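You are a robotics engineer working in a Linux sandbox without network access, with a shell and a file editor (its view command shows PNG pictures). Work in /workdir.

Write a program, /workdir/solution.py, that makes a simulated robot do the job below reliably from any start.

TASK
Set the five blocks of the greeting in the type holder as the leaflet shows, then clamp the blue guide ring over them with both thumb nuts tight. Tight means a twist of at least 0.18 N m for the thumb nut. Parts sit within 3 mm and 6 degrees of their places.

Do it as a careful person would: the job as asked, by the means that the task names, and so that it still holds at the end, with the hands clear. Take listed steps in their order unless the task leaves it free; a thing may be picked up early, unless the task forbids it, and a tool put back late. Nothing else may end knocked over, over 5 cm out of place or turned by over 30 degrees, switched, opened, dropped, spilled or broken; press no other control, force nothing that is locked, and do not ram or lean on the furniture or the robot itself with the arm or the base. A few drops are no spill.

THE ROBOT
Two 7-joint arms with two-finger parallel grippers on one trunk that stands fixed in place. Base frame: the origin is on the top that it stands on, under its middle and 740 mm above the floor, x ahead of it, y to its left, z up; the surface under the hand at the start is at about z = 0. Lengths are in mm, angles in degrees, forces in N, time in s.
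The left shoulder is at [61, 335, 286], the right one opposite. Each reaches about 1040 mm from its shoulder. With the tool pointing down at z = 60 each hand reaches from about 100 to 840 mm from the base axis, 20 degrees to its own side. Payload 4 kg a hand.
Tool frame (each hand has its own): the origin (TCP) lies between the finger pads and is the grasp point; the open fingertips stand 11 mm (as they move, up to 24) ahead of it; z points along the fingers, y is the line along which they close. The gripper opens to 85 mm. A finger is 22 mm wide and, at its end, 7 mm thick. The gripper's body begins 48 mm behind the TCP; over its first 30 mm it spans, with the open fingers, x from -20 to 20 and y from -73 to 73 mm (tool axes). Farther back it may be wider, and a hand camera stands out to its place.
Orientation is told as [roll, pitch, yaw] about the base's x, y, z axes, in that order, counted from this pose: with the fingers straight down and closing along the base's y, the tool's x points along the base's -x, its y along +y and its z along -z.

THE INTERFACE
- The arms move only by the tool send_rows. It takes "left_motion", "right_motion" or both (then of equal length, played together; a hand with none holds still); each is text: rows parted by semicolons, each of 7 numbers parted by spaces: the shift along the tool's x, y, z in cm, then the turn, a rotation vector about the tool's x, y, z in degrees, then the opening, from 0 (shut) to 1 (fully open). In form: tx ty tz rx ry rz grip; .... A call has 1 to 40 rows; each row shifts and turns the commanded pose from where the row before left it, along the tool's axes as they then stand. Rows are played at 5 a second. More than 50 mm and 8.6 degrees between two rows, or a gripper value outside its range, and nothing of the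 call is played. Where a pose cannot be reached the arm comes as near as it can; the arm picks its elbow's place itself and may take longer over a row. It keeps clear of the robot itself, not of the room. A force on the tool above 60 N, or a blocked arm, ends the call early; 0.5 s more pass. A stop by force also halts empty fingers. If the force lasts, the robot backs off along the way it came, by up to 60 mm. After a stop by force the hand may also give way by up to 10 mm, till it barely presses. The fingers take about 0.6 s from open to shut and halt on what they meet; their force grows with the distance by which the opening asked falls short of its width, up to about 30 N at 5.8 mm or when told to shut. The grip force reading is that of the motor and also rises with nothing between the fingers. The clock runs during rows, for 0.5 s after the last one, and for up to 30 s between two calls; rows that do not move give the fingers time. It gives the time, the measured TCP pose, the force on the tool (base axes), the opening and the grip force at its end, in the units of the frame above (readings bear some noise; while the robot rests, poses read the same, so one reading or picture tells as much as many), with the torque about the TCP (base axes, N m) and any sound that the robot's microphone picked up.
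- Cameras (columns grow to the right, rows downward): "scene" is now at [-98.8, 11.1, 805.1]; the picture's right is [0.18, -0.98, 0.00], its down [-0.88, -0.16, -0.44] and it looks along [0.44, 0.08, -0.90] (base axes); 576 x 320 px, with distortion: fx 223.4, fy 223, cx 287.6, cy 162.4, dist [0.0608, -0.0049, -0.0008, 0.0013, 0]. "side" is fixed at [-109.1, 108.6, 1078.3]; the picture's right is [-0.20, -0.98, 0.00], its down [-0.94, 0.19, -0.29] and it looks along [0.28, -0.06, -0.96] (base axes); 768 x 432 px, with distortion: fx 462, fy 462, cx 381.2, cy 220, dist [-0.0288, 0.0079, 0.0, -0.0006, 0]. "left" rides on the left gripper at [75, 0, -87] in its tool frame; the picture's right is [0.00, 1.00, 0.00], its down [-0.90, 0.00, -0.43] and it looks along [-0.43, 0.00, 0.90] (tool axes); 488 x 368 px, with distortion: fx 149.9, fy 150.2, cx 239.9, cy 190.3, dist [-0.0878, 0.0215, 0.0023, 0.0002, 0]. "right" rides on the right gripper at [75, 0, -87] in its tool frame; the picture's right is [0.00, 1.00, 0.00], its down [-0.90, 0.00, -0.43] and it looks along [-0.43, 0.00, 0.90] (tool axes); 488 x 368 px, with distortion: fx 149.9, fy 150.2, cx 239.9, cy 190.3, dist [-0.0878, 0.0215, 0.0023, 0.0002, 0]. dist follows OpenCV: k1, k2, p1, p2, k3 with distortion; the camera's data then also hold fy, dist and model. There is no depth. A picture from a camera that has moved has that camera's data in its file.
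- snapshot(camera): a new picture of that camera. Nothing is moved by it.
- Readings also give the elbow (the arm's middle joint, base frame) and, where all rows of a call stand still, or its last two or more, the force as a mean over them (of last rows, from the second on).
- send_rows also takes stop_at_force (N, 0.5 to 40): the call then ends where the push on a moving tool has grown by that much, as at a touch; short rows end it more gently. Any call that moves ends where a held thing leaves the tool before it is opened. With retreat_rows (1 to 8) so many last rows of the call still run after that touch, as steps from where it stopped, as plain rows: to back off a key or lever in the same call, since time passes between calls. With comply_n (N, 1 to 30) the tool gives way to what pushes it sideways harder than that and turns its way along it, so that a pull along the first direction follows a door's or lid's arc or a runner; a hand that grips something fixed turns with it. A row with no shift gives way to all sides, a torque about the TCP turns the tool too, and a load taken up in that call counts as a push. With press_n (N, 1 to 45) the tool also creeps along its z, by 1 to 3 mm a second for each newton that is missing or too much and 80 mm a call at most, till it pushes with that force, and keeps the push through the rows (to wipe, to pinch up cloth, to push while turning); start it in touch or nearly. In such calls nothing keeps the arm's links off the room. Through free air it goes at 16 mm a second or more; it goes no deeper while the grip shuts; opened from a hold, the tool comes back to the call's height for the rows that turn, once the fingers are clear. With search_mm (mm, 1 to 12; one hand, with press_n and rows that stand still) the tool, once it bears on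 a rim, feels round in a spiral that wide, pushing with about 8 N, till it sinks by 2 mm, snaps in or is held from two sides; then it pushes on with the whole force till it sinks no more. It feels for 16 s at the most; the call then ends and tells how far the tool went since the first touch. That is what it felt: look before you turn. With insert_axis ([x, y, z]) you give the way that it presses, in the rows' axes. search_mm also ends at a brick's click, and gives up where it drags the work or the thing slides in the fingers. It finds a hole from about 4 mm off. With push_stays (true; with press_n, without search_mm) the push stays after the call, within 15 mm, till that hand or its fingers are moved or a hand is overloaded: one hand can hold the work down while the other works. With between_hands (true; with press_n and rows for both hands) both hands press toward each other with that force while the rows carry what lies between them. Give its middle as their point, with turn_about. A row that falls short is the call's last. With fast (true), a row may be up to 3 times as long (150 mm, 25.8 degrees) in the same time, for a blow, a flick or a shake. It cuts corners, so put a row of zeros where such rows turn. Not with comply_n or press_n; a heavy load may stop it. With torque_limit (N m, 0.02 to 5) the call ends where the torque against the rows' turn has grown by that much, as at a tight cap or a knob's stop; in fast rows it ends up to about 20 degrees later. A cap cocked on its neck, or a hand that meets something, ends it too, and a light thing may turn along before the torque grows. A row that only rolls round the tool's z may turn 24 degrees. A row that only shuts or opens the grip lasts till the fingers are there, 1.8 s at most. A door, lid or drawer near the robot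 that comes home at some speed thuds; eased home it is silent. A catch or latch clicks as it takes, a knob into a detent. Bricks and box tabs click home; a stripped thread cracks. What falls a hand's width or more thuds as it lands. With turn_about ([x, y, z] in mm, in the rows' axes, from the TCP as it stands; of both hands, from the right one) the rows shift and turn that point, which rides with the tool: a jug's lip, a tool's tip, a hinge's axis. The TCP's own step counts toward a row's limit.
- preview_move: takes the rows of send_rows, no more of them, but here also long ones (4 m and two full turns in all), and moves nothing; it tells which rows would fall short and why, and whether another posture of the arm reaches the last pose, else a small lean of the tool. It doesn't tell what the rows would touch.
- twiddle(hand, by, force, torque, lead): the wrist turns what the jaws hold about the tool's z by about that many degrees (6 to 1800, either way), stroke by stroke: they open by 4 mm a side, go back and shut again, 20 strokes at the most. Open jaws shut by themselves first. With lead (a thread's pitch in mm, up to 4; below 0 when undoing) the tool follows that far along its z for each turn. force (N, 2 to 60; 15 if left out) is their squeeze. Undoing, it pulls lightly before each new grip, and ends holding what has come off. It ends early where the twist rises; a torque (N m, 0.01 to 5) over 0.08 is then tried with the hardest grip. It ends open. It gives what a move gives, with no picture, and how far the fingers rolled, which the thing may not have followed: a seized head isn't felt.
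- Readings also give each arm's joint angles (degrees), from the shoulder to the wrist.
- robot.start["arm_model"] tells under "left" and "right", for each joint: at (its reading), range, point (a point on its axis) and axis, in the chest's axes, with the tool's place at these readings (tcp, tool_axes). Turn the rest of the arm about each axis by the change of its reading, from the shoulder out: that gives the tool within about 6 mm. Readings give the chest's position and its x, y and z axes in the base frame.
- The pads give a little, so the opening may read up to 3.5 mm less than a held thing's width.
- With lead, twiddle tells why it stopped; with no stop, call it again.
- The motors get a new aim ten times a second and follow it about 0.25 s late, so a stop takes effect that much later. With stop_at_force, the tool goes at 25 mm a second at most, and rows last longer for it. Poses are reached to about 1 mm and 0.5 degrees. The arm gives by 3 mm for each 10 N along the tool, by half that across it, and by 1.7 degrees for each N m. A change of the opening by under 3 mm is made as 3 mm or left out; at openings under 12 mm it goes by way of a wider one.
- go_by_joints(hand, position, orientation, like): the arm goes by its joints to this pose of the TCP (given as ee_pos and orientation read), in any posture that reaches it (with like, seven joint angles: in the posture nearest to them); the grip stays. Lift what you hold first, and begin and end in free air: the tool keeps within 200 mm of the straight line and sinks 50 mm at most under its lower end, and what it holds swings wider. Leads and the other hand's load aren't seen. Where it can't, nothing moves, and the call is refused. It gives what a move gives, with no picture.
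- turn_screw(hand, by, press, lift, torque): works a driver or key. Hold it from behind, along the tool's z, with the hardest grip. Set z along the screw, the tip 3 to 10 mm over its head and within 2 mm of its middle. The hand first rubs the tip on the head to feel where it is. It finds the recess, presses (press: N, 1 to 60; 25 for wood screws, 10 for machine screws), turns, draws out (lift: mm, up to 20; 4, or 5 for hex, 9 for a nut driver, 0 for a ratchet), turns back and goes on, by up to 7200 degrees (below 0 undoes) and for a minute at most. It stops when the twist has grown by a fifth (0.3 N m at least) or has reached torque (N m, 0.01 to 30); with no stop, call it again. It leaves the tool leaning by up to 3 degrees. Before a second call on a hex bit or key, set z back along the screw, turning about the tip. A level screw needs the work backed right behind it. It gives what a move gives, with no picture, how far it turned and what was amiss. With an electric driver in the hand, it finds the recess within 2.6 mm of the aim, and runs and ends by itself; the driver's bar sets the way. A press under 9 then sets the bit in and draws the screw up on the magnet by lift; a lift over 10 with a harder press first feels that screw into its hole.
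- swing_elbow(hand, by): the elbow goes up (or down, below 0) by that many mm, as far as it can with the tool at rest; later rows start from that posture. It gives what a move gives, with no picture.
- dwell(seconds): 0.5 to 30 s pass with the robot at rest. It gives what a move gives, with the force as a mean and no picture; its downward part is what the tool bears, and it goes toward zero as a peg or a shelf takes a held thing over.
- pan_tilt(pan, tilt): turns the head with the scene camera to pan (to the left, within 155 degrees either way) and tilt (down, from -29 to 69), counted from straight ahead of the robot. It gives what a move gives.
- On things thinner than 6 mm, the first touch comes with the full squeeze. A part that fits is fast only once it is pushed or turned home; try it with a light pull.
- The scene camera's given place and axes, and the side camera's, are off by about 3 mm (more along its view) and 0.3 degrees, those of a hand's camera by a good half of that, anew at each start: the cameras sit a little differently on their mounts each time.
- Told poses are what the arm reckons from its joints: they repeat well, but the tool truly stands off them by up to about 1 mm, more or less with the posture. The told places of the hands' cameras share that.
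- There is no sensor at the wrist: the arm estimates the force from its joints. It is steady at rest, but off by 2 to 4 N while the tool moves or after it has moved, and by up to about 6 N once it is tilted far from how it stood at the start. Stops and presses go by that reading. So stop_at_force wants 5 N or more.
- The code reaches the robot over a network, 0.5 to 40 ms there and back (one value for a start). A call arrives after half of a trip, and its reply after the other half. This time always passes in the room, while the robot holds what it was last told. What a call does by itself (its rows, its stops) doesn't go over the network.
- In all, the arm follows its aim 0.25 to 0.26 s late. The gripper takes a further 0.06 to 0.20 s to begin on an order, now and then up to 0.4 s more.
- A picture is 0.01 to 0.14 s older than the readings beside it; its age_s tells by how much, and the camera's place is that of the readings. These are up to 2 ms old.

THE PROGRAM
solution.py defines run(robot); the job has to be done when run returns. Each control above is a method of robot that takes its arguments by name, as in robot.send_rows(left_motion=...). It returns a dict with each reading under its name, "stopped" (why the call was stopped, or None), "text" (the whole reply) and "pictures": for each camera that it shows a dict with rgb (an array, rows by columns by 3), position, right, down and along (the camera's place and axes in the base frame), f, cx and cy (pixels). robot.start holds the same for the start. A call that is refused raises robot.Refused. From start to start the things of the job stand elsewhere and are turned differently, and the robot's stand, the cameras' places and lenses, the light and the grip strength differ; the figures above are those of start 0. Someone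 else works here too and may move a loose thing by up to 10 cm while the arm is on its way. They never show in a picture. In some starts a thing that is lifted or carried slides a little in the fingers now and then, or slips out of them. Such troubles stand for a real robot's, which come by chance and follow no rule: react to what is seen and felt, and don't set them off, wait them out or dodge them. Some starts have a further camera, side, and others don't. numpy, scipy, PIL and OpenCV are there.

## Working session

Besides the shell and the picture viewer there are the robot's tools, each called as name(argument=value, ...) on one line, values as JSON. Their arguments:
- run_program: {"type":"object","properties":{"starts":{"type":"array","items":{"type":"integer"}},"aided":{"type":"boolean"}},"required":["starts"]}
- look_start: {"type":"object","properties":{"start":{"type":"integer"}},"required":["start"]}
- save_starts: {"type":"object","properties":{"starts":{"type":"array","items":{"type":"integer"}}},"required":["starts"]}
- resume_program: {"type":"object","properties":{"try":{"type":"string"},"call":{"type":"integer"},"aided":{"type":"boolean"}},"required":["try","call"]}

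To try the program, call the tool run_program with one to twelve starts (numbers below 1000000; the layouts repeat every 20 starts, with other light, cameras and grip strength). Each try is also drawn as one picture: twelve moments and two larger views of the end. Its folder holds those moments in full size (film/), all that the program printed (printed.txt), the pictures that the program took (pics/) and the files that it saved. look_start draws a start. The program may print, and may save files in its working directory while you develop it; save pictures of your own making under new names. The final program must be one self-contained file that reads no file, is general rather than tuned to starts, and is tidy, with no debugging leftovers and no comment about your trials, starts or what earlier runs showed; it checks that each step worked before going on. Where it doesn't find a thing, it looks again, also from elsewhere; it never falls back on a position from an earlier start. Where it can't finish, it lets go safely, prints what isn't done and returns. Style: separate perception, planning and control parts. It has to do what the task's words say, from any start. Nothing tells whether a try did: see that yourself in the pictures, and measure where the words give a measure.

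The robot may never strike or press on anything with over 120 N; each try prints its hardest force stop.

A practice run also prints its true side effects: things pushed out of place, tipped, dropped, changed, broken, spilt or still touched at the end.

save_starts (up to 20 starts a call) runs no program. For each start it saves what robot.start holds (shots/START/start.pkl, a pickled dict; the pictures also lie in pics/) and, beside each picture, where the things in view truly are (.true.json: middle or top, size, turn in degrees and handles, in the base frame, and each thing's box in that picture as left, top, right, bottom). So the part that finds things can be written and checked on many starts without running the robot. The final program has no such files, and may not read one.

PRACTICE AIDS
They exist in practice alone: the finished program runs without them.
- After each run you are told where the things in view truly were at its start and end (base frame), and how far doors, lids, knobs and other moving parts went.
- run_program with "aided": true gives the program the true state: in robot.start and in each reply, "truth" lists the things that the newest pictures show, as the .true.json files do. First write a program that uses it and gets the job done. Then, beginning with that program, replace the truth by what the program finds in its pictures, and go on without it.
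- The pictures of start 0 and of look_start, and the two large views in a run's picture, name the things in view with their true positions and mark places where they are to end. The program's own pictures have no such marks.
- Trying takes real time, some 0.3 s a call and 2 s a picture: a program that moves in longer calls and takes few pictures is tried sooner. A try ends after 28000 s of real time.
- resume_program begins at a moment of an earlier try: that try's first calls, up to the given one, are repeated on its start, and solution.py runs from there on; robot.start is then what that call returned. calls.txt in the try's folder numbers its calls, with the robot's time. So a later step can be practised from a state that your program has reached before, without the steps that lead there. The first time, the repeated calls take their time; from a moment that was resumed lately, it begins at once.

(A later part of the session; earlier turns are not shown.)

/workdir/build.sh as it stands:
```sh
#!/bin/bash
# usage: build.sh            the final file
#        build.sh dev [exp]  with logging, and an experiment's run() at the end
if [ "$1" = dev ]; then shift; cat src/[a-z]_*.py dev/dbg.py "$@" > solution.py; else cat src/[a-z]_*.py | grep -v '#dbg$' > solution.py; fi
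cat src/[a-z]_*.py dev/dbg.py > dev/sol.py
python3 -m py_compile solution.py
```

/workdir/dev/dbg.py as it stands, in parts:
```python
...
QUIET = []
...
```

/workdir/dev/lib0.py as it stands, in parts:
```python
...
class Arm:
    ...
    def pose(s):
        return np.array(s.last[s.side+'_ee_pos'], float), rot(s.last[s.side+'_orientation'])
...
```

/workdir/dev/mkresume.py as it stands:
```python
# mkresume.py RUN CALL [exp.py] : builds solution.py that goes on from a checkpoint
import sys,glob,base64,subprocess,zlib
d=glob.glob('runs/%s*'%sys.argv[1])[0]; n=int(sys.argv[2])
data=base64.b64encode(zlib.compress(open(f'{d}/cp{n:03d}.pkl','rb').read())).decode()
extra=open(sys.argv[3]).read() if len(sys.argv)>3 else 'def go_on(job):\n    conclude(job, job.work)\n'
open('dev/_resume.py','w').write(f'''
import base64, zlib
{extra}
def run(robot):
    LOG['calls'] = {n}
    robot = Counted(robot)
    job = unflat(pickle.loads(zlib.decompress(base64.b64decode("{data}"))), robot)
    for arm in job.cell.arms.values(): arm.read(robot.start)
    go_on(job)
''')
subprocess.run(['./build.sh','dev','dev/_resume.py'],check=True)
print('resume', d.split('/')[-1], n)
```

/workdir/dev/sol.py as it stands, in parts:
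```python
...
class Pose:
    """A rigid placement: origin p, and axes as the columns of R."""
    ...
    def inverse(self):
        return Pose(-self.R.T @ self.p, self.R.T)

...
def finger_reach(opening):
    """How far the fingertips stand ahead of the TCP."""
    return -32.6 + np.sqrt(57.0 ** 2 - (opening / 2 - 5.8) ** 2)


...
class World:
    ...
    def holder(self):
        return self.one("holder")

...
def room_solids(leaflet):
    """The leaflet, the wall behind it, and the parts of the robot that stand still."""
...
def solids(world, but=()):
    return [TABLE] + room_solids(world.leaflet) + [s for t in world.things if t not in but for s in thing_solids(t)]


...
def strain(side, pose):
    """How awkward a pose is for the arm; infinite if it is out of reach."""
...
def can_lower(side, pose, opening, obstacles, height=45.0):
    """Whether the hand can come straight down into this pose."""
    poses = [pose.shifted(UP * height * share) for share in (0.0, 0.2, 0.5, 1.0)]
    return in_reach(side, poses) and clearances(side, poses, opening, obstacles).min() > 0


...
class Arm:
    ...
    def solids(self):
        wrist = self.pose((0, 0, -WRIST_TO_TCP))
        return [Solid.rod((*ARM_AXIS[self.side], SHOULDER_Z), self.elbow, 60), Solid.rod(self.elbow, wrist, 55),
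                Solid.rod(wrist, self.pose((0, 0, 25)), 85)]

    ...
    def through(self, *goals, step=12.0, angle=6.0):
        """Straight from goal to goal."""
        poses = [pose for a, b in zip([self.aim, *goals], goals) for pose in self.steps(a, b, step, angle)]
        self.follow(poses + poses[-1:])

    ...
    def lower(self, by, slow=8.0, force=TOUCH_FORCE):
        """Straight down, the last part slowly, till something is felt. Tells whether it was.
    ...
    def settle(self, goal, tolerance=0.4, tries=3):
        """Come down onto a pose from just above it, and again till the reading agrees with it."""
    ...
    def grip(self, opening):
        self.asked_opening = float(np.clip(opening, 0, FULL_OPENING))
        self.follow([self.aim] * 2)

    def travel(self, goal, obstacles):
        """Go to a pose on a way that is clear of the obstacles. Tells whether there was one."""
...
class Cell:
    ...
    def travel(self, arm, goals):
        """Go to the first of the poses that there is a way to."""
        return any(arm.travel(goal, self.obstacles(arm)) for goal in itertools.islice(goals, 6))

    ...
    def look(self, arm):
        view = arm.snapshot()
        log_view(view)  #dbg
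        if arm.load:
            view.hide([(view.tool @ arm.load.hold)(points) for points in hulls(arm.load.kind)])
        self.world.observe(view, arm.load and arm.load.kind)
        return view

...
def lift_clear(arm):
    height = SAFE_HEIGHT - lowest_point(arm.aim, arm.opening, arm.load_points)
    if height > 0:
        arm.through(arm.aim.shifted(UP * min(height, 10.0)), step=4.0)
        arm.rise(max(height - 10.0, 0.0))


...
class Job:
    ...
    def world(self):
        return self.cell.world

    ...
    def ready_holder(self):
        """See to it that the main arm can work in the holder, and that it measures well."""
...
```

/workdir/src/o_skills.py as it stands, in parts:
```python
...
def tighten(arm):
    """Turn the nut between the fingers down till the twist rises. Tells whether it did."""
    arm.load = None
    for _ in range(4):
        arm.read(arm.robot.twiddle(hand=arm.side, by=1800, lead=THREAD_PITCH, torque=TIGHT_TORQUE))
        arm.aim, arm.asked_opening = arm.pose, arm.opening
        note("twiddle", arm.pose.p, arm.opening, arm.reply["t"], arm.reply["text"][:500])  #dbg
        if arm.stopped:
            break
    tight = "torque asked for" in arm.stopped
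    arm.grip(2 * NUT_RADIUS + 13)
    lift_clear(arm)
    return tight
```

```bash
cd /workdir && sed -i 's/, arm.reply\["t"\], arm.reply\["text"\]\[:500\])  #dbg/, arm.reply["t"])  #dbg/' src/o_skills.py; for s in 2 3 4 5; do echo "=== $s"; grep -E "checkpoint|Trying|STOP|SOUND|move |peck|wiggle|pressed|no way|mount|wedge|preview" runs/013_start$s/printed.txt | cut -c1-130 | grep -v "Trying again: no place"; done
```

```text
=== 2
== checkpoint 25 ['a'] real 43
   [35] mount [ 0.91 -0.69  2.93 -0.06 -0.14  0.  ] [218.43 -73.37   0.07] yaw 79.59 tilt 0.04 0.96 573
   [35] move a left True [297.93  68.33  11.51] yaw -147.48 tilt 0.00 [201.42 -88.55  17.57] yaw 79.59 tilt 0.04
== checkpoint 59 ['have'] real 94
   [61] move have left True [411.2  179.17  11.51] yaw -176.90 tilt 0.00 [206.58 -62.16  18.  ] yaw 79.48 tilt 0.01
== checkpoint 87 ['heart'] real 135
   [87] move heart left True [285.66 117.    11.51] yaw 96.33 tilt 0.00 [229.46 -91.26  17.71] yaw 79.57 tilt 0.02
== checkpoint 110 ['day'] real 167
   [110] move day left True [424.36 -40.24  11.5 ] yaw 162.12 tilt 0.01 [234.66 -64.83  17.83] yaw 79.56 tilt 0.03
   [114] move day left True [426.2  -41.69  11.51] yaw 162.90 tilt 0.01 [234.66 -64.83  17.83] yaw 79.56 tilt 0.03
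   [127] STOP stopped in row 7 (left hand): the held thing left the tool; the commanded pose is now the measured one
Trying again: stopped in row 7 (left hand): the held thing left the tool; the commanded pose is now the measured one
   [131] move day left True [404.54 -52.12  11.5 ] yaw -167.21 tilt 0.00 [234.66 -64.83  17.83] yaw 79.56 tilt 0.03
== checkpoint 159 ['lovely'] real 265
   [159] move lovely left True [247.77 119.17  11.51] yaw 72.56 tilt 0.01 [218.57 -73.56  17.89] yaw 79.58 tilt 0.02
   [176] wedge False 2.6
   [189] pressed -0.2
== checkpoint 192 ['ring'] real 336
   [192] move ring left True [ 392.58 -210.8    17.61] yaw -86.42 tilt 0.04 [218.62 -73.23  30.21] yaw -100.38 tilt 0.01
   [211] peck (0, 0) [-0.4 -0.  -0.9 -0.3  0.  -0.2]
== checkpoint 217 ['nut'] real 394
   [217] move nut left True [350.87  78.57   7.51] yaw -0.00 tilt 0.01 [229.59 -14.61  37.75] yaw -10.48 tilt 0.01
   [237] peck (0, 0) [ 0.4  0.3 14.  -0.1  0.2 -0. ]
   [240] peck (0.6, 0) [-0.4 -0.9  6.9 -0.1  0.1 -0. ]
   [243] STOP the twist at the wrist rose to the torque asked for
   [250] pressed 1.0
== checkpoint 253 ['nut'] real 809
   [253] move nut left True [  55.16 -106.01    7.46] yaw -0.00 tilt 0.02 [ 207.72 -132.15   37.3 ] yaw 34.63 tilt 0.01
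   [274] peck (0, 0) [-0.2 -0.6  6.5 -0.1  0.2 -0.1]
   [277] STOP the twist at the wrist rose to the torque asked for
   [284] pressed 0.7
=== 3
== checkpoint 30 ['a'] real 46
   [40] mount [-0.66 -0.15  2.03 -0.12 -0.18  0.  ] [268.33 177.41   0.05] yaw -36.44 tilt 0.03 0.97 586
   [40] move a right True [436.68 235.85  11.51] yaw -74.44 tilt 0.00 [262.18 199.37  17.55] yaw -36.44 tilt 0.03
== checkpoint 63 ['have'] real 91
   [65] move have right False [539.89 253.75  11.52] yaw -58.91 tilt 0.00 [400.  200.   11.5] yaw -58.91 tilt 0.00
   [85] move have right True [400.01 202.38  11.5 ] yaw -59.08 tilt 0.00 [283.95 183.36  17.29] yaw -36.30 tilt 0.03
== checkpoint 113 ['heart'] real 161
   [113] move heart right False [404.33 311.09  11.52] yaw 60.85 tilt 0.01 [340.  240.   11.5] yaw 60.85 tilt 0.00
   [133] move heart right True [339.75 241.63  11.5 ] yaw 60.75 tilt 0.00 [247.65 175.32  17.46] yaw -36.32 tilt 0.04
Trying again: a block caught on the pocket's rim
   [163] move heart right True [179.66 120.38  11.5 ] yaw 89.02 tilt 0.00 [247.36 175.18  17.36] yaw -36.35 tilt 0.06
Trying again: a block caught on the pocket's rim
   [193] move heart right True [180.13 121.18  11.5 ] yaw 90.19 tilt 0.00 [247.4  175.25  17.19] yaw -36.35 tilt 0.04
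   [203] STOP stopped in row 5 (right hand): the held thing left the tool; the commanded pose is now the measured one
Trying again: stopped in row 5 (right hand): the held thing left the tool; the commanded pose is now the measured one
   [207] move heart right True [181.45 121.62  11.51] yaw 90.19 tilt 0.00 [247.69 175.19  17.33] yaw -36.33 tilt 0.06
== checkpoint 233 ['day'] real 416
   [233] move day right False [340.66 343.18  11.48] yaw 176.27 tilt 0.03 [320.  260.   11.5] yaw 176.27 tilt 0.00
   [254] move day right True [319.02 261.52  11.5 ] yaw 175.70 tilt 0.00 [269.35 158.99  17.81] yaw -36.31 tilt 0.02
Trying again: a block caught on the pocket's rim
   [287] move day right True [198.43 101.81  11.5 ] yaw -120.51 tilt 0.00 [269.03 159.15  17.43] yaw -36.39 tilt 0.03
Trying again: a block caught on the pocket's rim
   [319] move day right True [198.32 101.76  11.5 ] yaw -120.39 tilt 0.00 [268.97 159.    17.44] yaw -36.35 tilt 0.02
Trying again: a block caught on the pocket's rim
   [352] move day right True [198.68 101.12  11.5 ] yaw -119.79 tilt 0.00 [269.27 159.2   17.4 ] yaw -36.39 tilt 0.02
Trying again: a block caught on the pocket's rim
   [385] move day right True [199.2  100.54  11.5 ] yaw -120.82 tilt 0.00 [269.32 159.34  17.43] yaw -36.36 tilt 0.01
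== checkpoint 411 ['lovely'] real 758
   [411] move lovely right True [312.11  25.38  11.48] yaw -31.64 tilt 0.04 [268.14 177.21  17.46] yaw -36.54 tilt 0.04
   [428] wedge False 3.4
   [441] pressed -0.2
== checkpoint 444 ['ring'] real 825
   [448] move ring right True [143.86 -74.19  18.22] yaw -147.58 tilt 1.01 [268.48 177.48  30.16] yaw -36.40 tilt 0.01
   [468] peck (0, 0) [ 0.2  0.  -0.7  0.1  0.  -0.2]
== checkpoint 474 ['nut'] real 884
   [474] move nut right True [123.42  71.64   7.48] yaw 0.00 tilt 0.01 [219.98 212.92  37.43] yaw 8.60 tilt 0.00
   [495] peck (0, 0) [ 0.7  0.4  7.3  0.2 -0.   0.2]
   [498] STOP the twist at the wrist rose to the torque asked for
   [505] pressed 1.0
== checkpoint 508 ['nut'] real 1238
   [508] move nut right True [ 63.42 126.23   7.5 ] yaw -0.00 tilt 0.00 [316.77 141.93  37.22] yaw -36.42 tilt 0.02
   [528] peck (0, 0) [ 0.6  0.1 13.2  0.4  0.1 -0.3]
   [531] peck (0.6, 0) [ 0.3  0.1 13.7  0.4  0.1 -0.3]
   [534] peck (-0.6, 0) [-0.4 -0.2 13.7  0.4  0.1 -0.3]
   [537] peck (0, 0.6) [ 1.7 -0.5  6.7  0.4  0.1 -0.3]
   [540] STOP the twist at the wrist rose to the torque asked for
   [546] pressed 0.5
=== 4
== checkpoint 27 ['a'] real 42
   [37] mount [-1.72  0.53  2.46 -0.25 -0.12 -0.04] [332.94 445.77   0.06] yaw 140.23 tilt 0.08 0.99 524
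   [37] move a left True [401.07 286.62  11.5 ] yaw -137.65 tilt 0.00 [337.84 423.51  17.57] yaw 140.23 tilt 0.08
== checkpoint 62 ['have'] real 96
   [62] move have left True [652.29 485.54  11.5 ] yaw -162.74 tilt 0.00 [316.84 440.49  17.59] yaw 140.21 tilt 0.01
== checkpoint 89 ['heart'] real 134
   [89] move heart left True [630.33 524.68  11.5 ] yaw 61.04 tilt 0.00 [353.86 446.8   17.67] yaw 140.22 tilt 0.02
== checkpoint 114 ['day'] real 176
   [114] move day left True [506.16 568.39  11.53] yaw 26.35 tilt 0.01 [333.24 463.94  17.67] yaw 140.23 tilt 0.01
== checkpoint 141 ['lovely'] real 232
   [143] move lovely left True [460.33 354.02  11.53] yaw -3.87 tilt 0.01 [333.03 446.03  17.75] yaw 140.21 tilt 0.02
   [161] wedge True 4.0
   [174] pressed -0.5
== checkpoint 177 ['ring'] real 325
   [177] move ring left True [271.86 204.66  19.69] yaw -165.07 tilt 0.47 [332.97 446.01  30.11] yaw 140.22 tilt 0.00
   [194] peck (0, 0) [-0.3  0.4  6.2  0.7 -0.1  0.2]
   [197] wiggle (0.6, 0) [-0.3 -0.3  6.1  0.6 -0.3  0.4]
   [200] wiggle (-0.6, 0) [-0.1  0.6  6.6  0.3 -0.1 -0. ]
   [203] wiggle (0, 0.6) [-0.7 -0.3  6.2  0.4 -0.2  0.4]
   [206] wiggle (0, -0.6) [0.4 1.1 6.4 0.2 0.  0.1]
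   [209] wiggle (0.9, 0.9) [-0.4 -0.6  6.7  0.6 -0.1  0.5]
   [212] wiggle (-0.9, -0.9) [ 0.2  1.2  5.9  0.2 -0.3 -0. ]
   [215] wiggle (0.9, -0.9) [ 0.6  0.8  6.4  0.1 -0.1  0.2]
   [218] wiggle (-0.9, 0.9) [-0.6  0.3  6.6  0.3  0.2 -0. ]
Trying again: the ring does not go down over the blocks
=== 5
== checkpoint 34 ['a'] real 55
   [45] mount [ 0.31  1.08 -0.18 -0.22 -0.23 -0.  ] [443.71 292.19   0.01] yaw 43.78 tilt 0.09 0.9 547
   [45] move a left True [502.68 183.22  11.48] yaw 175.18 tilt 0.01 [421.01 289.86  17.49] yaw 43.78 tilt 0.09
== checkpoint 69 ['have'] real 106
   [69] move have left True [592.81 213.26  11.43] yaw -72.18 tilt 0.02 [440.47 308.67  17.67] yaw 43.71 tilt 0.01
== checkpoint 95 ['heart'] real 148
   [97] move heart left True [411.86 401.81  11.49] yaw -73.38 tilt 0.00 [442.13 271.82  17.82] yaw 43.71 tilt 0.01
== checkpoint 123 ['day'] real 197
   [123] move day left True [419.79  64.94  11.5 ] yaw 109.90 tilt 0.00 [461.57 290.04  17.61] yaw 43.81 tilt 0.01
Trying again: a block caught on the pocket's rim
   [156] move day left True [519.44 220.22  11.5 ] yaw 179.43 tilt 0.00 [461.9  290.21  17.42] yaw 43.77 tilt 0.02
Trying again: a block caught on the pocket's rim
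   [189] move day left True [518.76 220.63  11.5 ] yaw 179.50 tilt 0.00 [461.77 290.38  17.36] yaw 43.81 tilt 0.02
== checkpoint 216 ['lovely'] real 407
   [216] move lovely left True [446.47 452.27  11.45] yaw 55.13 tilt 0.01 [443.55 292.01  17.75] yaw 43.76 tilt 0.02
   [234] wedge True 2.3
   [248] pressed 0.3
== checkpoint 251 ['ring'] real 474
   [251] move ring left True [307.65 -30.05  17.64] yaw -130.58 tilt 0.18 [443.58 292.38  29.82] yaw 43.85 tilt 0.01
   [270] peck (0, 0) [ 0.6 -0.  -0.7 -0.1 -0.3 -0.3]
== checkpoint 276 ['nut'] real 519
   [278] move nut left False [210.48 197.33   7.47] yaw 0.00 tilt 0.00 [340.  200.    7.5] yaw 0.00 tilt 0.00
   [303] move nut left True [304.42  81.1    7.5 ] yaw 0.00 tilt 0.00 [486.4  333.49  37.74] yaw 43.70 tilt 0.01
   [324] peck (0, 0) [ 0.9  0.  14.1 -0.  -0.1  0. ]
   [327] peck (0.6, 0) [ 1.8 -0.2  6.9 -0.  -0.2 -0.1]
   [330] STOP the twist at the wrist rose to the torque asked for
   [337] pressed 0.8
== checkpoint 340 ['nut'] real 1015
   [340] move nut left True [338.78 200.41   7.49] yaw 0.36 tilt 0.00 [400.17 250.36  37.32] yaw -1.44 tilt 0.01
   [358] peck (0, 0) [ 0.4 -0.2 14.1  0.3 -0.   0.1]
   [361] peck (0.6, 0) [ 1.1 -0.5  6.8  0.2 -0.1  0.1]
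   [364] STOP the twist at the wrist rose to the torque asked for
   [371] pressed 1.3
```

```bash
cd /workdir && for s in 3 5; do echo "=== $s"; grep -E "checkpoint|Trying|height|pushed|in hand|settle|grip |peek" runs/013_start$s/printed.txt | cut -c1-130 | awk '/checkpoint.*heart/{f=1} /checkpoint.*lovely/{f=0} f'; done | grep -v peek | head -120
```

```text
=== 3
== checkpoint 113 ['heart'] real 161
   [120] grip heart 14.1 [-0.3 -1.1 -1.3 -0.1 -0.1  0.3]
   [121] in hand heart [ 0.54  0.86  0.01 -0.    0.   -0.44] 0.104
   [140] grip heart 14.1 [ 0.4 -0.2  0.6  0.2 -0.2 -0.1]
   [141] in hand heart [-1.3   0.88  0.01  0.   -0.    0.17] 0.123
   [146] in hand heart [ 0.46 -0.05  0.01  0.   -0.   -0.95] 0.138
   [148] settle [-0.54 -0.   -0.62 -0.13 -0.17  0.32]
   [150] height 10.8 [ 2.2  1.6 10.8]
Trying again: a block caught on the pocket's rim
   [170] grip heart 14.1 [ 0.8  0.4 -0.1 -0.2 -0.2 -0.2]
   [171] in hand heart [-1.57  0.88  0.01 -0.   -0.    0.35] 0.129
   [176] in hand heart [ 0.49 -0.07  0.01  0.   -0.   -0.23] 0.143
   [178] settle [-0.31 -0.47  0.54 -0.02 -0.01  0.07]
   [180] height 12.3 [ 2.4  2.6 12.3]
Trying again: a block caught on the pocket's rim
   [200] grip heart 14.1 [ 0.7  0.6 -0.2 -0.1 -0.2 -0.1]
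   [201] in hand heart [-1.46  0.89  0.02  0.   -0.   -0.02] 0.13
Trying again: stopped in row 5 (right hand): the held thing left the tool; the commanded pose is now the measured one
   [214] grip heart 14.1 [-0.2  0.5 -0.2 -0.2 -0.2 -0.1]
   [215] in hand heart [-1.6   0.89  0.01 -0.   -0.    0.03] 0.127
   [220] in hand heart [ 0.56 -0.07  0.01  0.   -0.    0.37] 0.158
   [222] settle [ 0.27  0.58 -0.13 -0.16 -0.04  0.06]
   [226] height 5.7 [1.7 1.4 5.7]
   [227] pushed [ 1.  -0.5  5.8] [4.2, 0.8, 1.6]
== checkpoint 233 ['day'] real 416
   [240] grip day 30.8 [0.4 0.2 0.1 0.2 0.2 0.1]
   [241] in hand day [-0.78  0.75  0.02 -0.   -0.   -0.57] 0.124
   [261] grip day 14.1 [-0.5 -0.   0.1 -0.1  0.  -0.3]
   [262] in hand day [ 0.72  0.82  0.    0.   -0.   -0.1 ] 0.101
   [267] in hand day [-0.43  0.05  0.01  0.   -0.   -0.39] 0.092
   [270] settle [-0.09 -0.06 -0.69  0.01  0.03  0.36]
   [271] height 16.1 [ 1.5  1.9 16.1]
   [274] height 12.2 [-0.5  2.7 12.2]
Trying again: a block caught on the pocket's rim
   [294] grip day 14.1 [-0.6  0.3  0.  -0.2  0.1 -0.3]
   [295] in hand day [ 0.43  0.84  0.01 -0.   -0.    0.29] 0.114
   [300] in hand day [-0.36  0.03  0.01  0.   -0.   -0.51] 0.092
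   [302] settle [ 0.27 -0.24  0.68  0.25 -0.15  0.12]
   [303] height 16.7 [ 0.8  1.8 16.7]
   [306] height 12.3 [-0.6  1.8 12.3]
Trying again: a block caught on the pocket's rim
   [326] grip day 14.1 [-0.6  0.   0.1 -0.3  0.1 -0.1]
   [327] in hand day [ 0.13  0.92  0.   -0.   -0.   -0.15] 0.108
   [332] in hand day [-0.43 -0.08  0.01  0.   -0.   -0.03] 0.092
   [335] settle [-0.54 -0.1   0.    0.03 -0.11  0.25]
   [336] height 16.5 [ 1.6  2.3 16.5]
   [339] height 12.2 [-0.7  2.3 12.2]
Trying again: a block caught on the pocket's rim
   [359] grip day 14.1 [-0.4 -0.5  0.  -0.3 -0.1 -0.3]
   [360] in hand day [ 0.23  0.87  0.01 -0.   -0.   -0.27] 0.107
   [365] in hand day [ 0.25  0.    0.02  0.   -0.   -0.3 ] 0.105
   [368] settle [-0.33  0.45  0.33 -0.01  0.16  0.15]
   [369] height 16.7 [ 1.9  2.1 16.7]
   [372] height 11.5 [-1.1  2.5 11.5]
Trying again: a block caught on the pocket's rim
   [392] grip day 14.1 [ 0.1 -0.4 -0.4 -0.3  0.1  0. ]
   [393] in hand day [-0.08  0.84  0.01 -0.    0.    0.04] 0.11
   [398] in hand day [-0.4   0.02  0.01  0.   -0.   -0.3 ] 0.096
   [400] settle [-0.04  0.25  0.74  0.03 -0.11  0.02]
   [401] height 16.8 [ 2.2  1.9 16.8]
   [404] height 6.1 [-0.4  2.   6.1]
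   [405] pushed [-0.3 -0.1  6.1] [4.3, 2.9, 1.9]
=== 5
== checkpoint 95 ['heart'] real 148
   [104] grip heart 13.9 [-0.6 -0.2  0.6 -0.2  0.2  0.1]
   [105] in hand heart [ 0.96  0.48  0.01 -0.   -0.   -0.77] 0.162
   [110] in hand heart [ 0.37 -0.08  0.01 -0.   -0.   -0.07] 0.139
   [113] settle [-0.21  0.09 -0.2  -0.08 -0.07  0.35]
   [116] height 6.4 [2.1 1.1 6.4]
   [117] pushed [ 1.5 -1.   7.5] [2.9, 5.4, -1.7]
== checkpoint 123 ['day'] real 197
   [130] grip day 13.9 [-0.6 -0.2  0.8 -0.1  0.1  0. ]
   [131] in hand day [ 0.91  0.39  0.02 -0.   -0.   -0.79] 0.134
   [137] in hand day [-0.41 -0.11  0.02 -0.   -0.    0.39] 0.103
   [139] settle [ 0.31 -0.25 -0.15  0.26 -0.16  0.37]
   [140] height 15.9 [ 0.7  2.4 15.9]
   [143] height 11.0 [-1.5  1.3 11. ]
Trying again: a block caught on the pocket's rim
   [163] grip day 13.9 [-0.3  0.1 -0.4 -0.2  0.2  0.1]
   [164] in hand day [ 2.05  0.36  0.01  0.    0.   -0.15] 0.148
   [169] in hand day [-0.78 -0.    0.02  0.   -0.   -0.31] 0.116
   [171] settle [ 0.63 -0.02  0.39 -0.02 -0.29  0.15]
   [172] height 16.7 [ 1.2  2.5 16.7]
   [175] height 12.5 [-1.8  1.9 12.5]
Trying again: a block caught on the pocket's rim
   [196] grip day 13.9 [-0.4 -0.1 -0.2  0.1  0.2  0.2]
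   [197] in hand day [ 1.9   0.38  0.01  0.    0.   -0.59] 0.14
   [202] in hand day [-0.68  0.02  0.02  0.   -0.   -0.05] 0.117
   [205] settle [ 0.03 -0.6  -0.08  0.12 -0.14  0.01]
   [206] height 16.4 [ 1.6  2.1 16.4]
   [209] height 6.0 [-1.5  1.6  6. ]
   [210] pushed [-1.6 -0.8  7. ] [-1.7, 1.4, -1.3]
```

```bash
cd /workdir && sed -i "s/d=glob.glob('runs\/%s\*'%sys.argv\[1\])\[0\]; n=int/d=sorted(glob.glob('runs\/%s*'%sys.argv[1]))[0]; n=int/" dev/mkresume.py && cat > dev/exp8.py <<'EOF'
def go_on(job):
    cell = job.cell; job.ready_holder(); arm = cell.arms[job.main]; H = job.world.holder.pose
    arm.grip(14.0); print('opening', arm.opening)
    w = arm.opening
    def tool(g, z, s, yaw): return H @ Pose.tool((0, s*(46 + g + w/2), z + finger_reach(w)), yaw)
    opts = [(strain(arm.side, tool(10, 3, s, yaw)), s, yaw) for s in (1, -1) for yaw in (0, 180) if can_lower(arm.side, tool(14, 3, s, yaw), w, solids(job.world))]
    _, s, yaw = min(opts)
    cell.travel(arm, [tool(14, 56, s, yaw)])
    for g in (15, 13, 12, 11, 10, 9, 8, 7, 6):
        arm.settle(tool(g, 17, s, yaw))
        felt = arm.lower(15.5, 15.5)
        p = H.inverse()(arm.pose.p)
        print('gap', g, 'felt', felt, 'gap now %.1f' % (s*p[1]-46-w/2), 'tips below the edge %.1f' % (14-(p[2]-finger_reach(w))), arm.reply[arm.side+'_wrist_force'])
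        arm.through(tool(g, 21, s, yaw))
    lift_clear(arm); cell.look(arm)
EOF
python3 dev/mkresume.py 013_start3 30 dev/exp8.py
```

```text
resume 013_start3 30
```

resume_program(try="013_start3", call=30, aided=true)

```text
start 3: the program ran to its end; ended at 128 s after 62 calls; force stops 0; side effects: none; picture: runs/014_start3/film.png
truly, at the start (base frame, mm): type holder middle [269.0, 176.0, 22.0], turned 144.0 degrees; have type block middle [541.0, 252.0, 12.0], turned -59.0 degrees; shortest type block middle [438.0, 235.0, 12.0], turned -75.0 degrees; day type block middle [341.0, 343.0, 12.0], turned 177.0 degrees; heart type block middle [405.0, 311.0, 12.0], turned 60.0 degrees; lovely type block middle [313.0, 23.0, 12.0], turned -32.0 degrees; guide ring middle [144.0, -75.0, 15.0], turned -147.0 degrees; thumb nut middle [123.0, 69.0, 8.0], turned -94.0 degrees; thumb nut middle [63.0, 125.0, 8.0], turned -145.0 degrees; leaflet middle [454.0, -59.0, 133.0], turned -132.0 degrees; ring rest middle [144.0, -75.0, 6.0], turned -147.0 degrees
truly, at the end (base frame, mm): type holder middle [269.0, 176.0, 22.0], turned 144.0 degrees; have type block middle [541.0, 252.0, 12.0], turned -59.0 degrees; shortest type block middle [438.0, 235.0, 12.0], turned -75.0 degrees; day type block middle [341.0, 343.0, 12.0], turned 177.0 degrees; heart type block middle [405.0, 311.0, 12.0], turned 60.0 degrees; lovely type block middle [313.0, 23.0, 12.0], turned -32.0 degrees; guide ring middle [144.0, -75.0, 15.0], turned -147.0 degrees; thumb nut middle [123.0, 69.0, 8.0], turned -94.0 degrees; thumb nut middle [63.0, 125.0, 8.0], turned -145.0 degrees; ring rest middle [144.0, -75.0, 6.0], turned -147.0 degrees; leaflet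 middle [454.0, -59.0, 133.0], turned -132.0 degrees
   [33] view [299. 165.  65.]
   [33] holder fit [267.34 177.44   1.53] yaw -36.44 tilt 0.03 0.97 194 33
   [36] view [254. 147.  65.]
   [36] holder fit [268.91 178.36   1.33] yaw -36.34 tilt 0.03 0.93 185 34
   [39] elbow [158. -38. 573.] [116.1 -23.9 569. ]
   [40] view [237. 194.  65.]
   [40] holder fit [269.65 177.2    1.58] yaw -36.47 tilt 0.01 0.96 195 33
   [40] mount [-0.85  0.14  1.71 -0.04 -0.1  -0.  ] [268.56 177.31   0.01] yaw -36.38 tilt 0.07 0.96 582
opening 14.1
   [45] settle [-0.06  0.29  0.2   0.08 -0.22 -0.08]
gap 15 felt False gap now 14.9 tips below the edge 12.7 [-0.8, 2.3, 1.1]
   [49] settle [-0.07  0.   -0.9  -0.07  0.26 -0.08]
gap 13 felt True gap now 13.6 tips below the edge 9.0 [2.5, -1.5, 1.1]
   [55] settle [-0.38 -0.09 -0.1   0.08 -0.22 -0.08]
gap 12 felt True gap now 11.5 tips below the edge 5.0 [2.0, 1.2, -0.5]
   [61] settle [-0.69 -0.29 -0.4   0.08 -0.22 -0.08]
gap 11 felt True gap now 10.4 tips below the edge 5.0 [0.5, -0.3, -0.3]
   [67] settle [ 0.   -0.28 -0.1  -0.   -0.16 -0.18]
gap 10 felt True gap now 9.6 tips below the edge 5.0 [1.5, -0.1, 0.2]
   [71] settle [ 0.4   0.03  0.2  -0.08 -0.1  -0.18]
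gap 9 felt True gap now 8.6 tips below the edge 4.9 [2.2, 1.2, 2.0]
   [75] settle [ 0.09 -0.07  0.5  -0.08 -0.1  -0.18]
gap 8 felt True gap now 7.5 tips below the edge 4.8 [0.4, -1.3, -0.3]
   [80] settle [ 0.18 -0.06  0.1  -0.08 -0.1  -0.18]
gap 7 felt True gap now 7.0 tips below the edge 4.8 [0.6, 0.2, 1.7]
   [86] settle [ 0.48 -0.06 -0.1  -0.08 -0.1   0.32]
gap 6 felt True gap now 5.8 tips below the edge 4.7 [1.1, -0.4, 1.4]
   [92] view [232. 130.  78.]
   [92] holder fit [268.   176.92   0.41] yaw -36.54 tilt 0.02 1.0 101 17
   [92] track nut [ 1.8  0.5 -0. ] 0.088
   [92] track nut [ 1.8 -0.   0. ] 0.076
```

```bash
cd /workdir && cat > dev/exp8.py <<'EOF'
def go_on(job):
    cell = job.cell; job.ready_holder(); arm = cell.arms[job.main]; H = job.world.holder.pose
    arm.grip(14.0); print('opening', arm.opening)
    w = arm.opening
    room = room_solids(job.world.leaflet)
    def side(g, z, s, yaw): return H @ Pose.tool((s*(60 - 3 - g - w/2), 0, z + finger_reach(w)), yaw + 90)
    def flat_(g, z, s, yaw): return H @ Pose.tool((s*(60 - 3 - g), w/2 + 5, z + finger_reach(w)), yaw)
    def between(g, z, s, yaw): return H @ Pose.tool((s*(60 - 3 - g), w/2 + 10, z + finger_reach(w)), yaw)
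    for tool, gaps in ((side, (12, 13, 14, 15, 16, 17, 18, 20, 22)), (flat_, (10, 11, 12, 13, 14, 15, 16)), (between, (8, 10, 12))):
        _, s, yaw = min((strain(arm.side, tool(10, 20, s, yaw)), s, yaw) for s in (1, -1) for yaw in (0, 180) if can_lower(arm.side, tool(14, 15, s, yaw), w, room))
        cell.travel(arm, [tool(gaps[0], 56, s, yaw)])
        for g in gaps:
            arm.settle(tool(g, 46, s, yaw))
            felt = arm.lower(31, 10.5)
            p = H.inverse()(arm.pose.p); e = H.inverse()(tool(g, 46, s, yaw).p)
            print(tool.__name__, 'gap', g, 'felt', felt, 'gap now %.1f' % (g + s*(e[0]-p[0])), 'tips below the edge %.1f' % (44-(p[2]-finger_reach(w))), arm.reply[arm.side+'_wrist_force'])
            arm.through(tool(g, 50, s, yaw))
        lift_clear(arm)
    cell.look(arm)
QUIET.append(1)
EOF
python3 dev/mkresume.py 013_start3 30 dev/exp8.py; grep -n "view" runs/013_start4/printed.txt | sed -n '30,60p'
```

```text
resume 013_start3 30
150:   [141] view [334. 465.  78.]
155:   [147] view [461. 353.  71.]
159:   [156] view [312. 421.  94.]
168:   [167] view [335. 448.  51.]
170:   [169] view [335. 449.  51.]
173:   [177] view [333. 447.  79.]
177:   [181] view [283. 168.  78.]
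181:   [190] view [283. 437.  79.]
```

resume_program(try="013_start3", call=30, aided=true)

```text
start 3: the program ran to its end; ended at 212 s after 122 calls; force stops 0; side effects: none; picture: runs/015_start3/film.png
truly, at the start (base frame, mm): type holder middle [269.0, 176.0, 22.0], turned 144.0 degrees; have type block middle [541.0, 252.0, 12.0], turned -59.0 degrees; shortest type block middle [438.0, 235.0, 12.0], turned -75.0 degrees; day type block middle [341.0, 343.0, 12.0], turned 177.0 degrees; heart type block middle [405.0, 311.0, 12.0], turned 60.0 degrees; lovely type block middle [313.0, 23.0, 12.0], turned -32.0 degrees; guide ring middle [144.0, -75.0, 15.0], turned -147.0 degrees; thumb nut middle [123.0, 69.0, 8.0], turned -94.0 degrees; thumb nut middle [63.0, 125.0, 8.0], turned -145.0 degrees; leaflet middle [454.0, -59.0, 133.0], turned -132.0 degrees; ring rest middle [144.0, -75.0, 6.0], turned -147.0 degrees
truly, at the end (base frame, mm): type holder middle [269.0, 177.0, 22.0], turned 144.0 degrees; day type block middle [341.0, 343.0, 12.0], turned 177.0 degrees; heart type block middle [405.0, 311.0, 12.0], turned 60.0 degrees; lovely type block middle [313.0, 23.0, 12.0], turned -32.0 degrees; guide ring middle [144.0, -75.0, 15.0], turned -147.0 degrees; thumb nut middle [123.0, 69.0, 8.0], turned -94.0 degrees; thumb nut middle [63.0, 125.0, 8.0], turned -145.0 degrees; ring rest middle [144.0, -75.0, 6.0], turned -147.0 degrees; leaflet middle [454.0, -59.0, 133.0], turned -132.0 degrees
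opening 14.1
side gap 12 felt True gap now 12.8 tips below the edge 19.2 [2.2, 0.4, 1.5]
side gap 13 felt True gap now 13.2 tips below the edge 19.2 [2.1, 0.3, 1.6]
side gap 14 felt True gap now 14.6 tips below the edge 19.7 [1.2, 0.7, 1.0]
side gap 15 felt True gap now 15.5 tips below the edge 24.8 [0.2, 1.8, -0.2]
side gap 16 felt True gap now 15.7 tips below the edge 24.7 [1.7, 1.0, 0.8]
side gap 17 felt True gap now 16.7 tips below the edge 24.8 [0.9, 0.0, -0.2]
side gap 18 felt True gap now 18.1 tips below the edge 25.2 [0.6, -0.8, 1.8]
side gap 20 felt True gap now 19.8 tips below the edge 25.2 [2.6, 0.5, 1.0]
side gap 22 felt False gap now 21.8 tips below the edge 28.7 [1.8, 0.2, 1.0]
flat_ gap 10 felt True gap now 9.9 tips below the edge 0.4 [2.1, 0.7, 0.2]
flat_ gap 11 felt True gap now 11.4 tips below the edge 19.3 [1.1, 0.9, -0.9]
flat_ gap 12 felt True gap now 11.4 tips below the edge 19.3 [1.2, 0.9, -0.9]
flat_ gap 13 felt True gap now 12.8 tips below the edge 19.1 [1.3, -0.9, 0.2]
flat_ gap 14 felt True gap now 14.2 tips below the edge 19.1 [1.4, 1.0, -0.6]
flat_ gap 15 felt True gap now 15.2 tips below the edge 19.2 [1.6, 0.3, 0.2]
flat_ gap 16 felt True gap now 15.6 tips below the edge 18.9 [0.4, 0.3, -0.5]
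between gap 8 felt True gap now 8.0 tips below the edge 19.2 [0.6, -0.6, -0.1]
between gap 10 felt True gap now 9.9 tips below the edge 19.2 [1.8, -0.2, 0.7]
between gap 12 felt True gap now 11.8 tips below the edge 19.0 [0.5, 0.7, 0.0]
```

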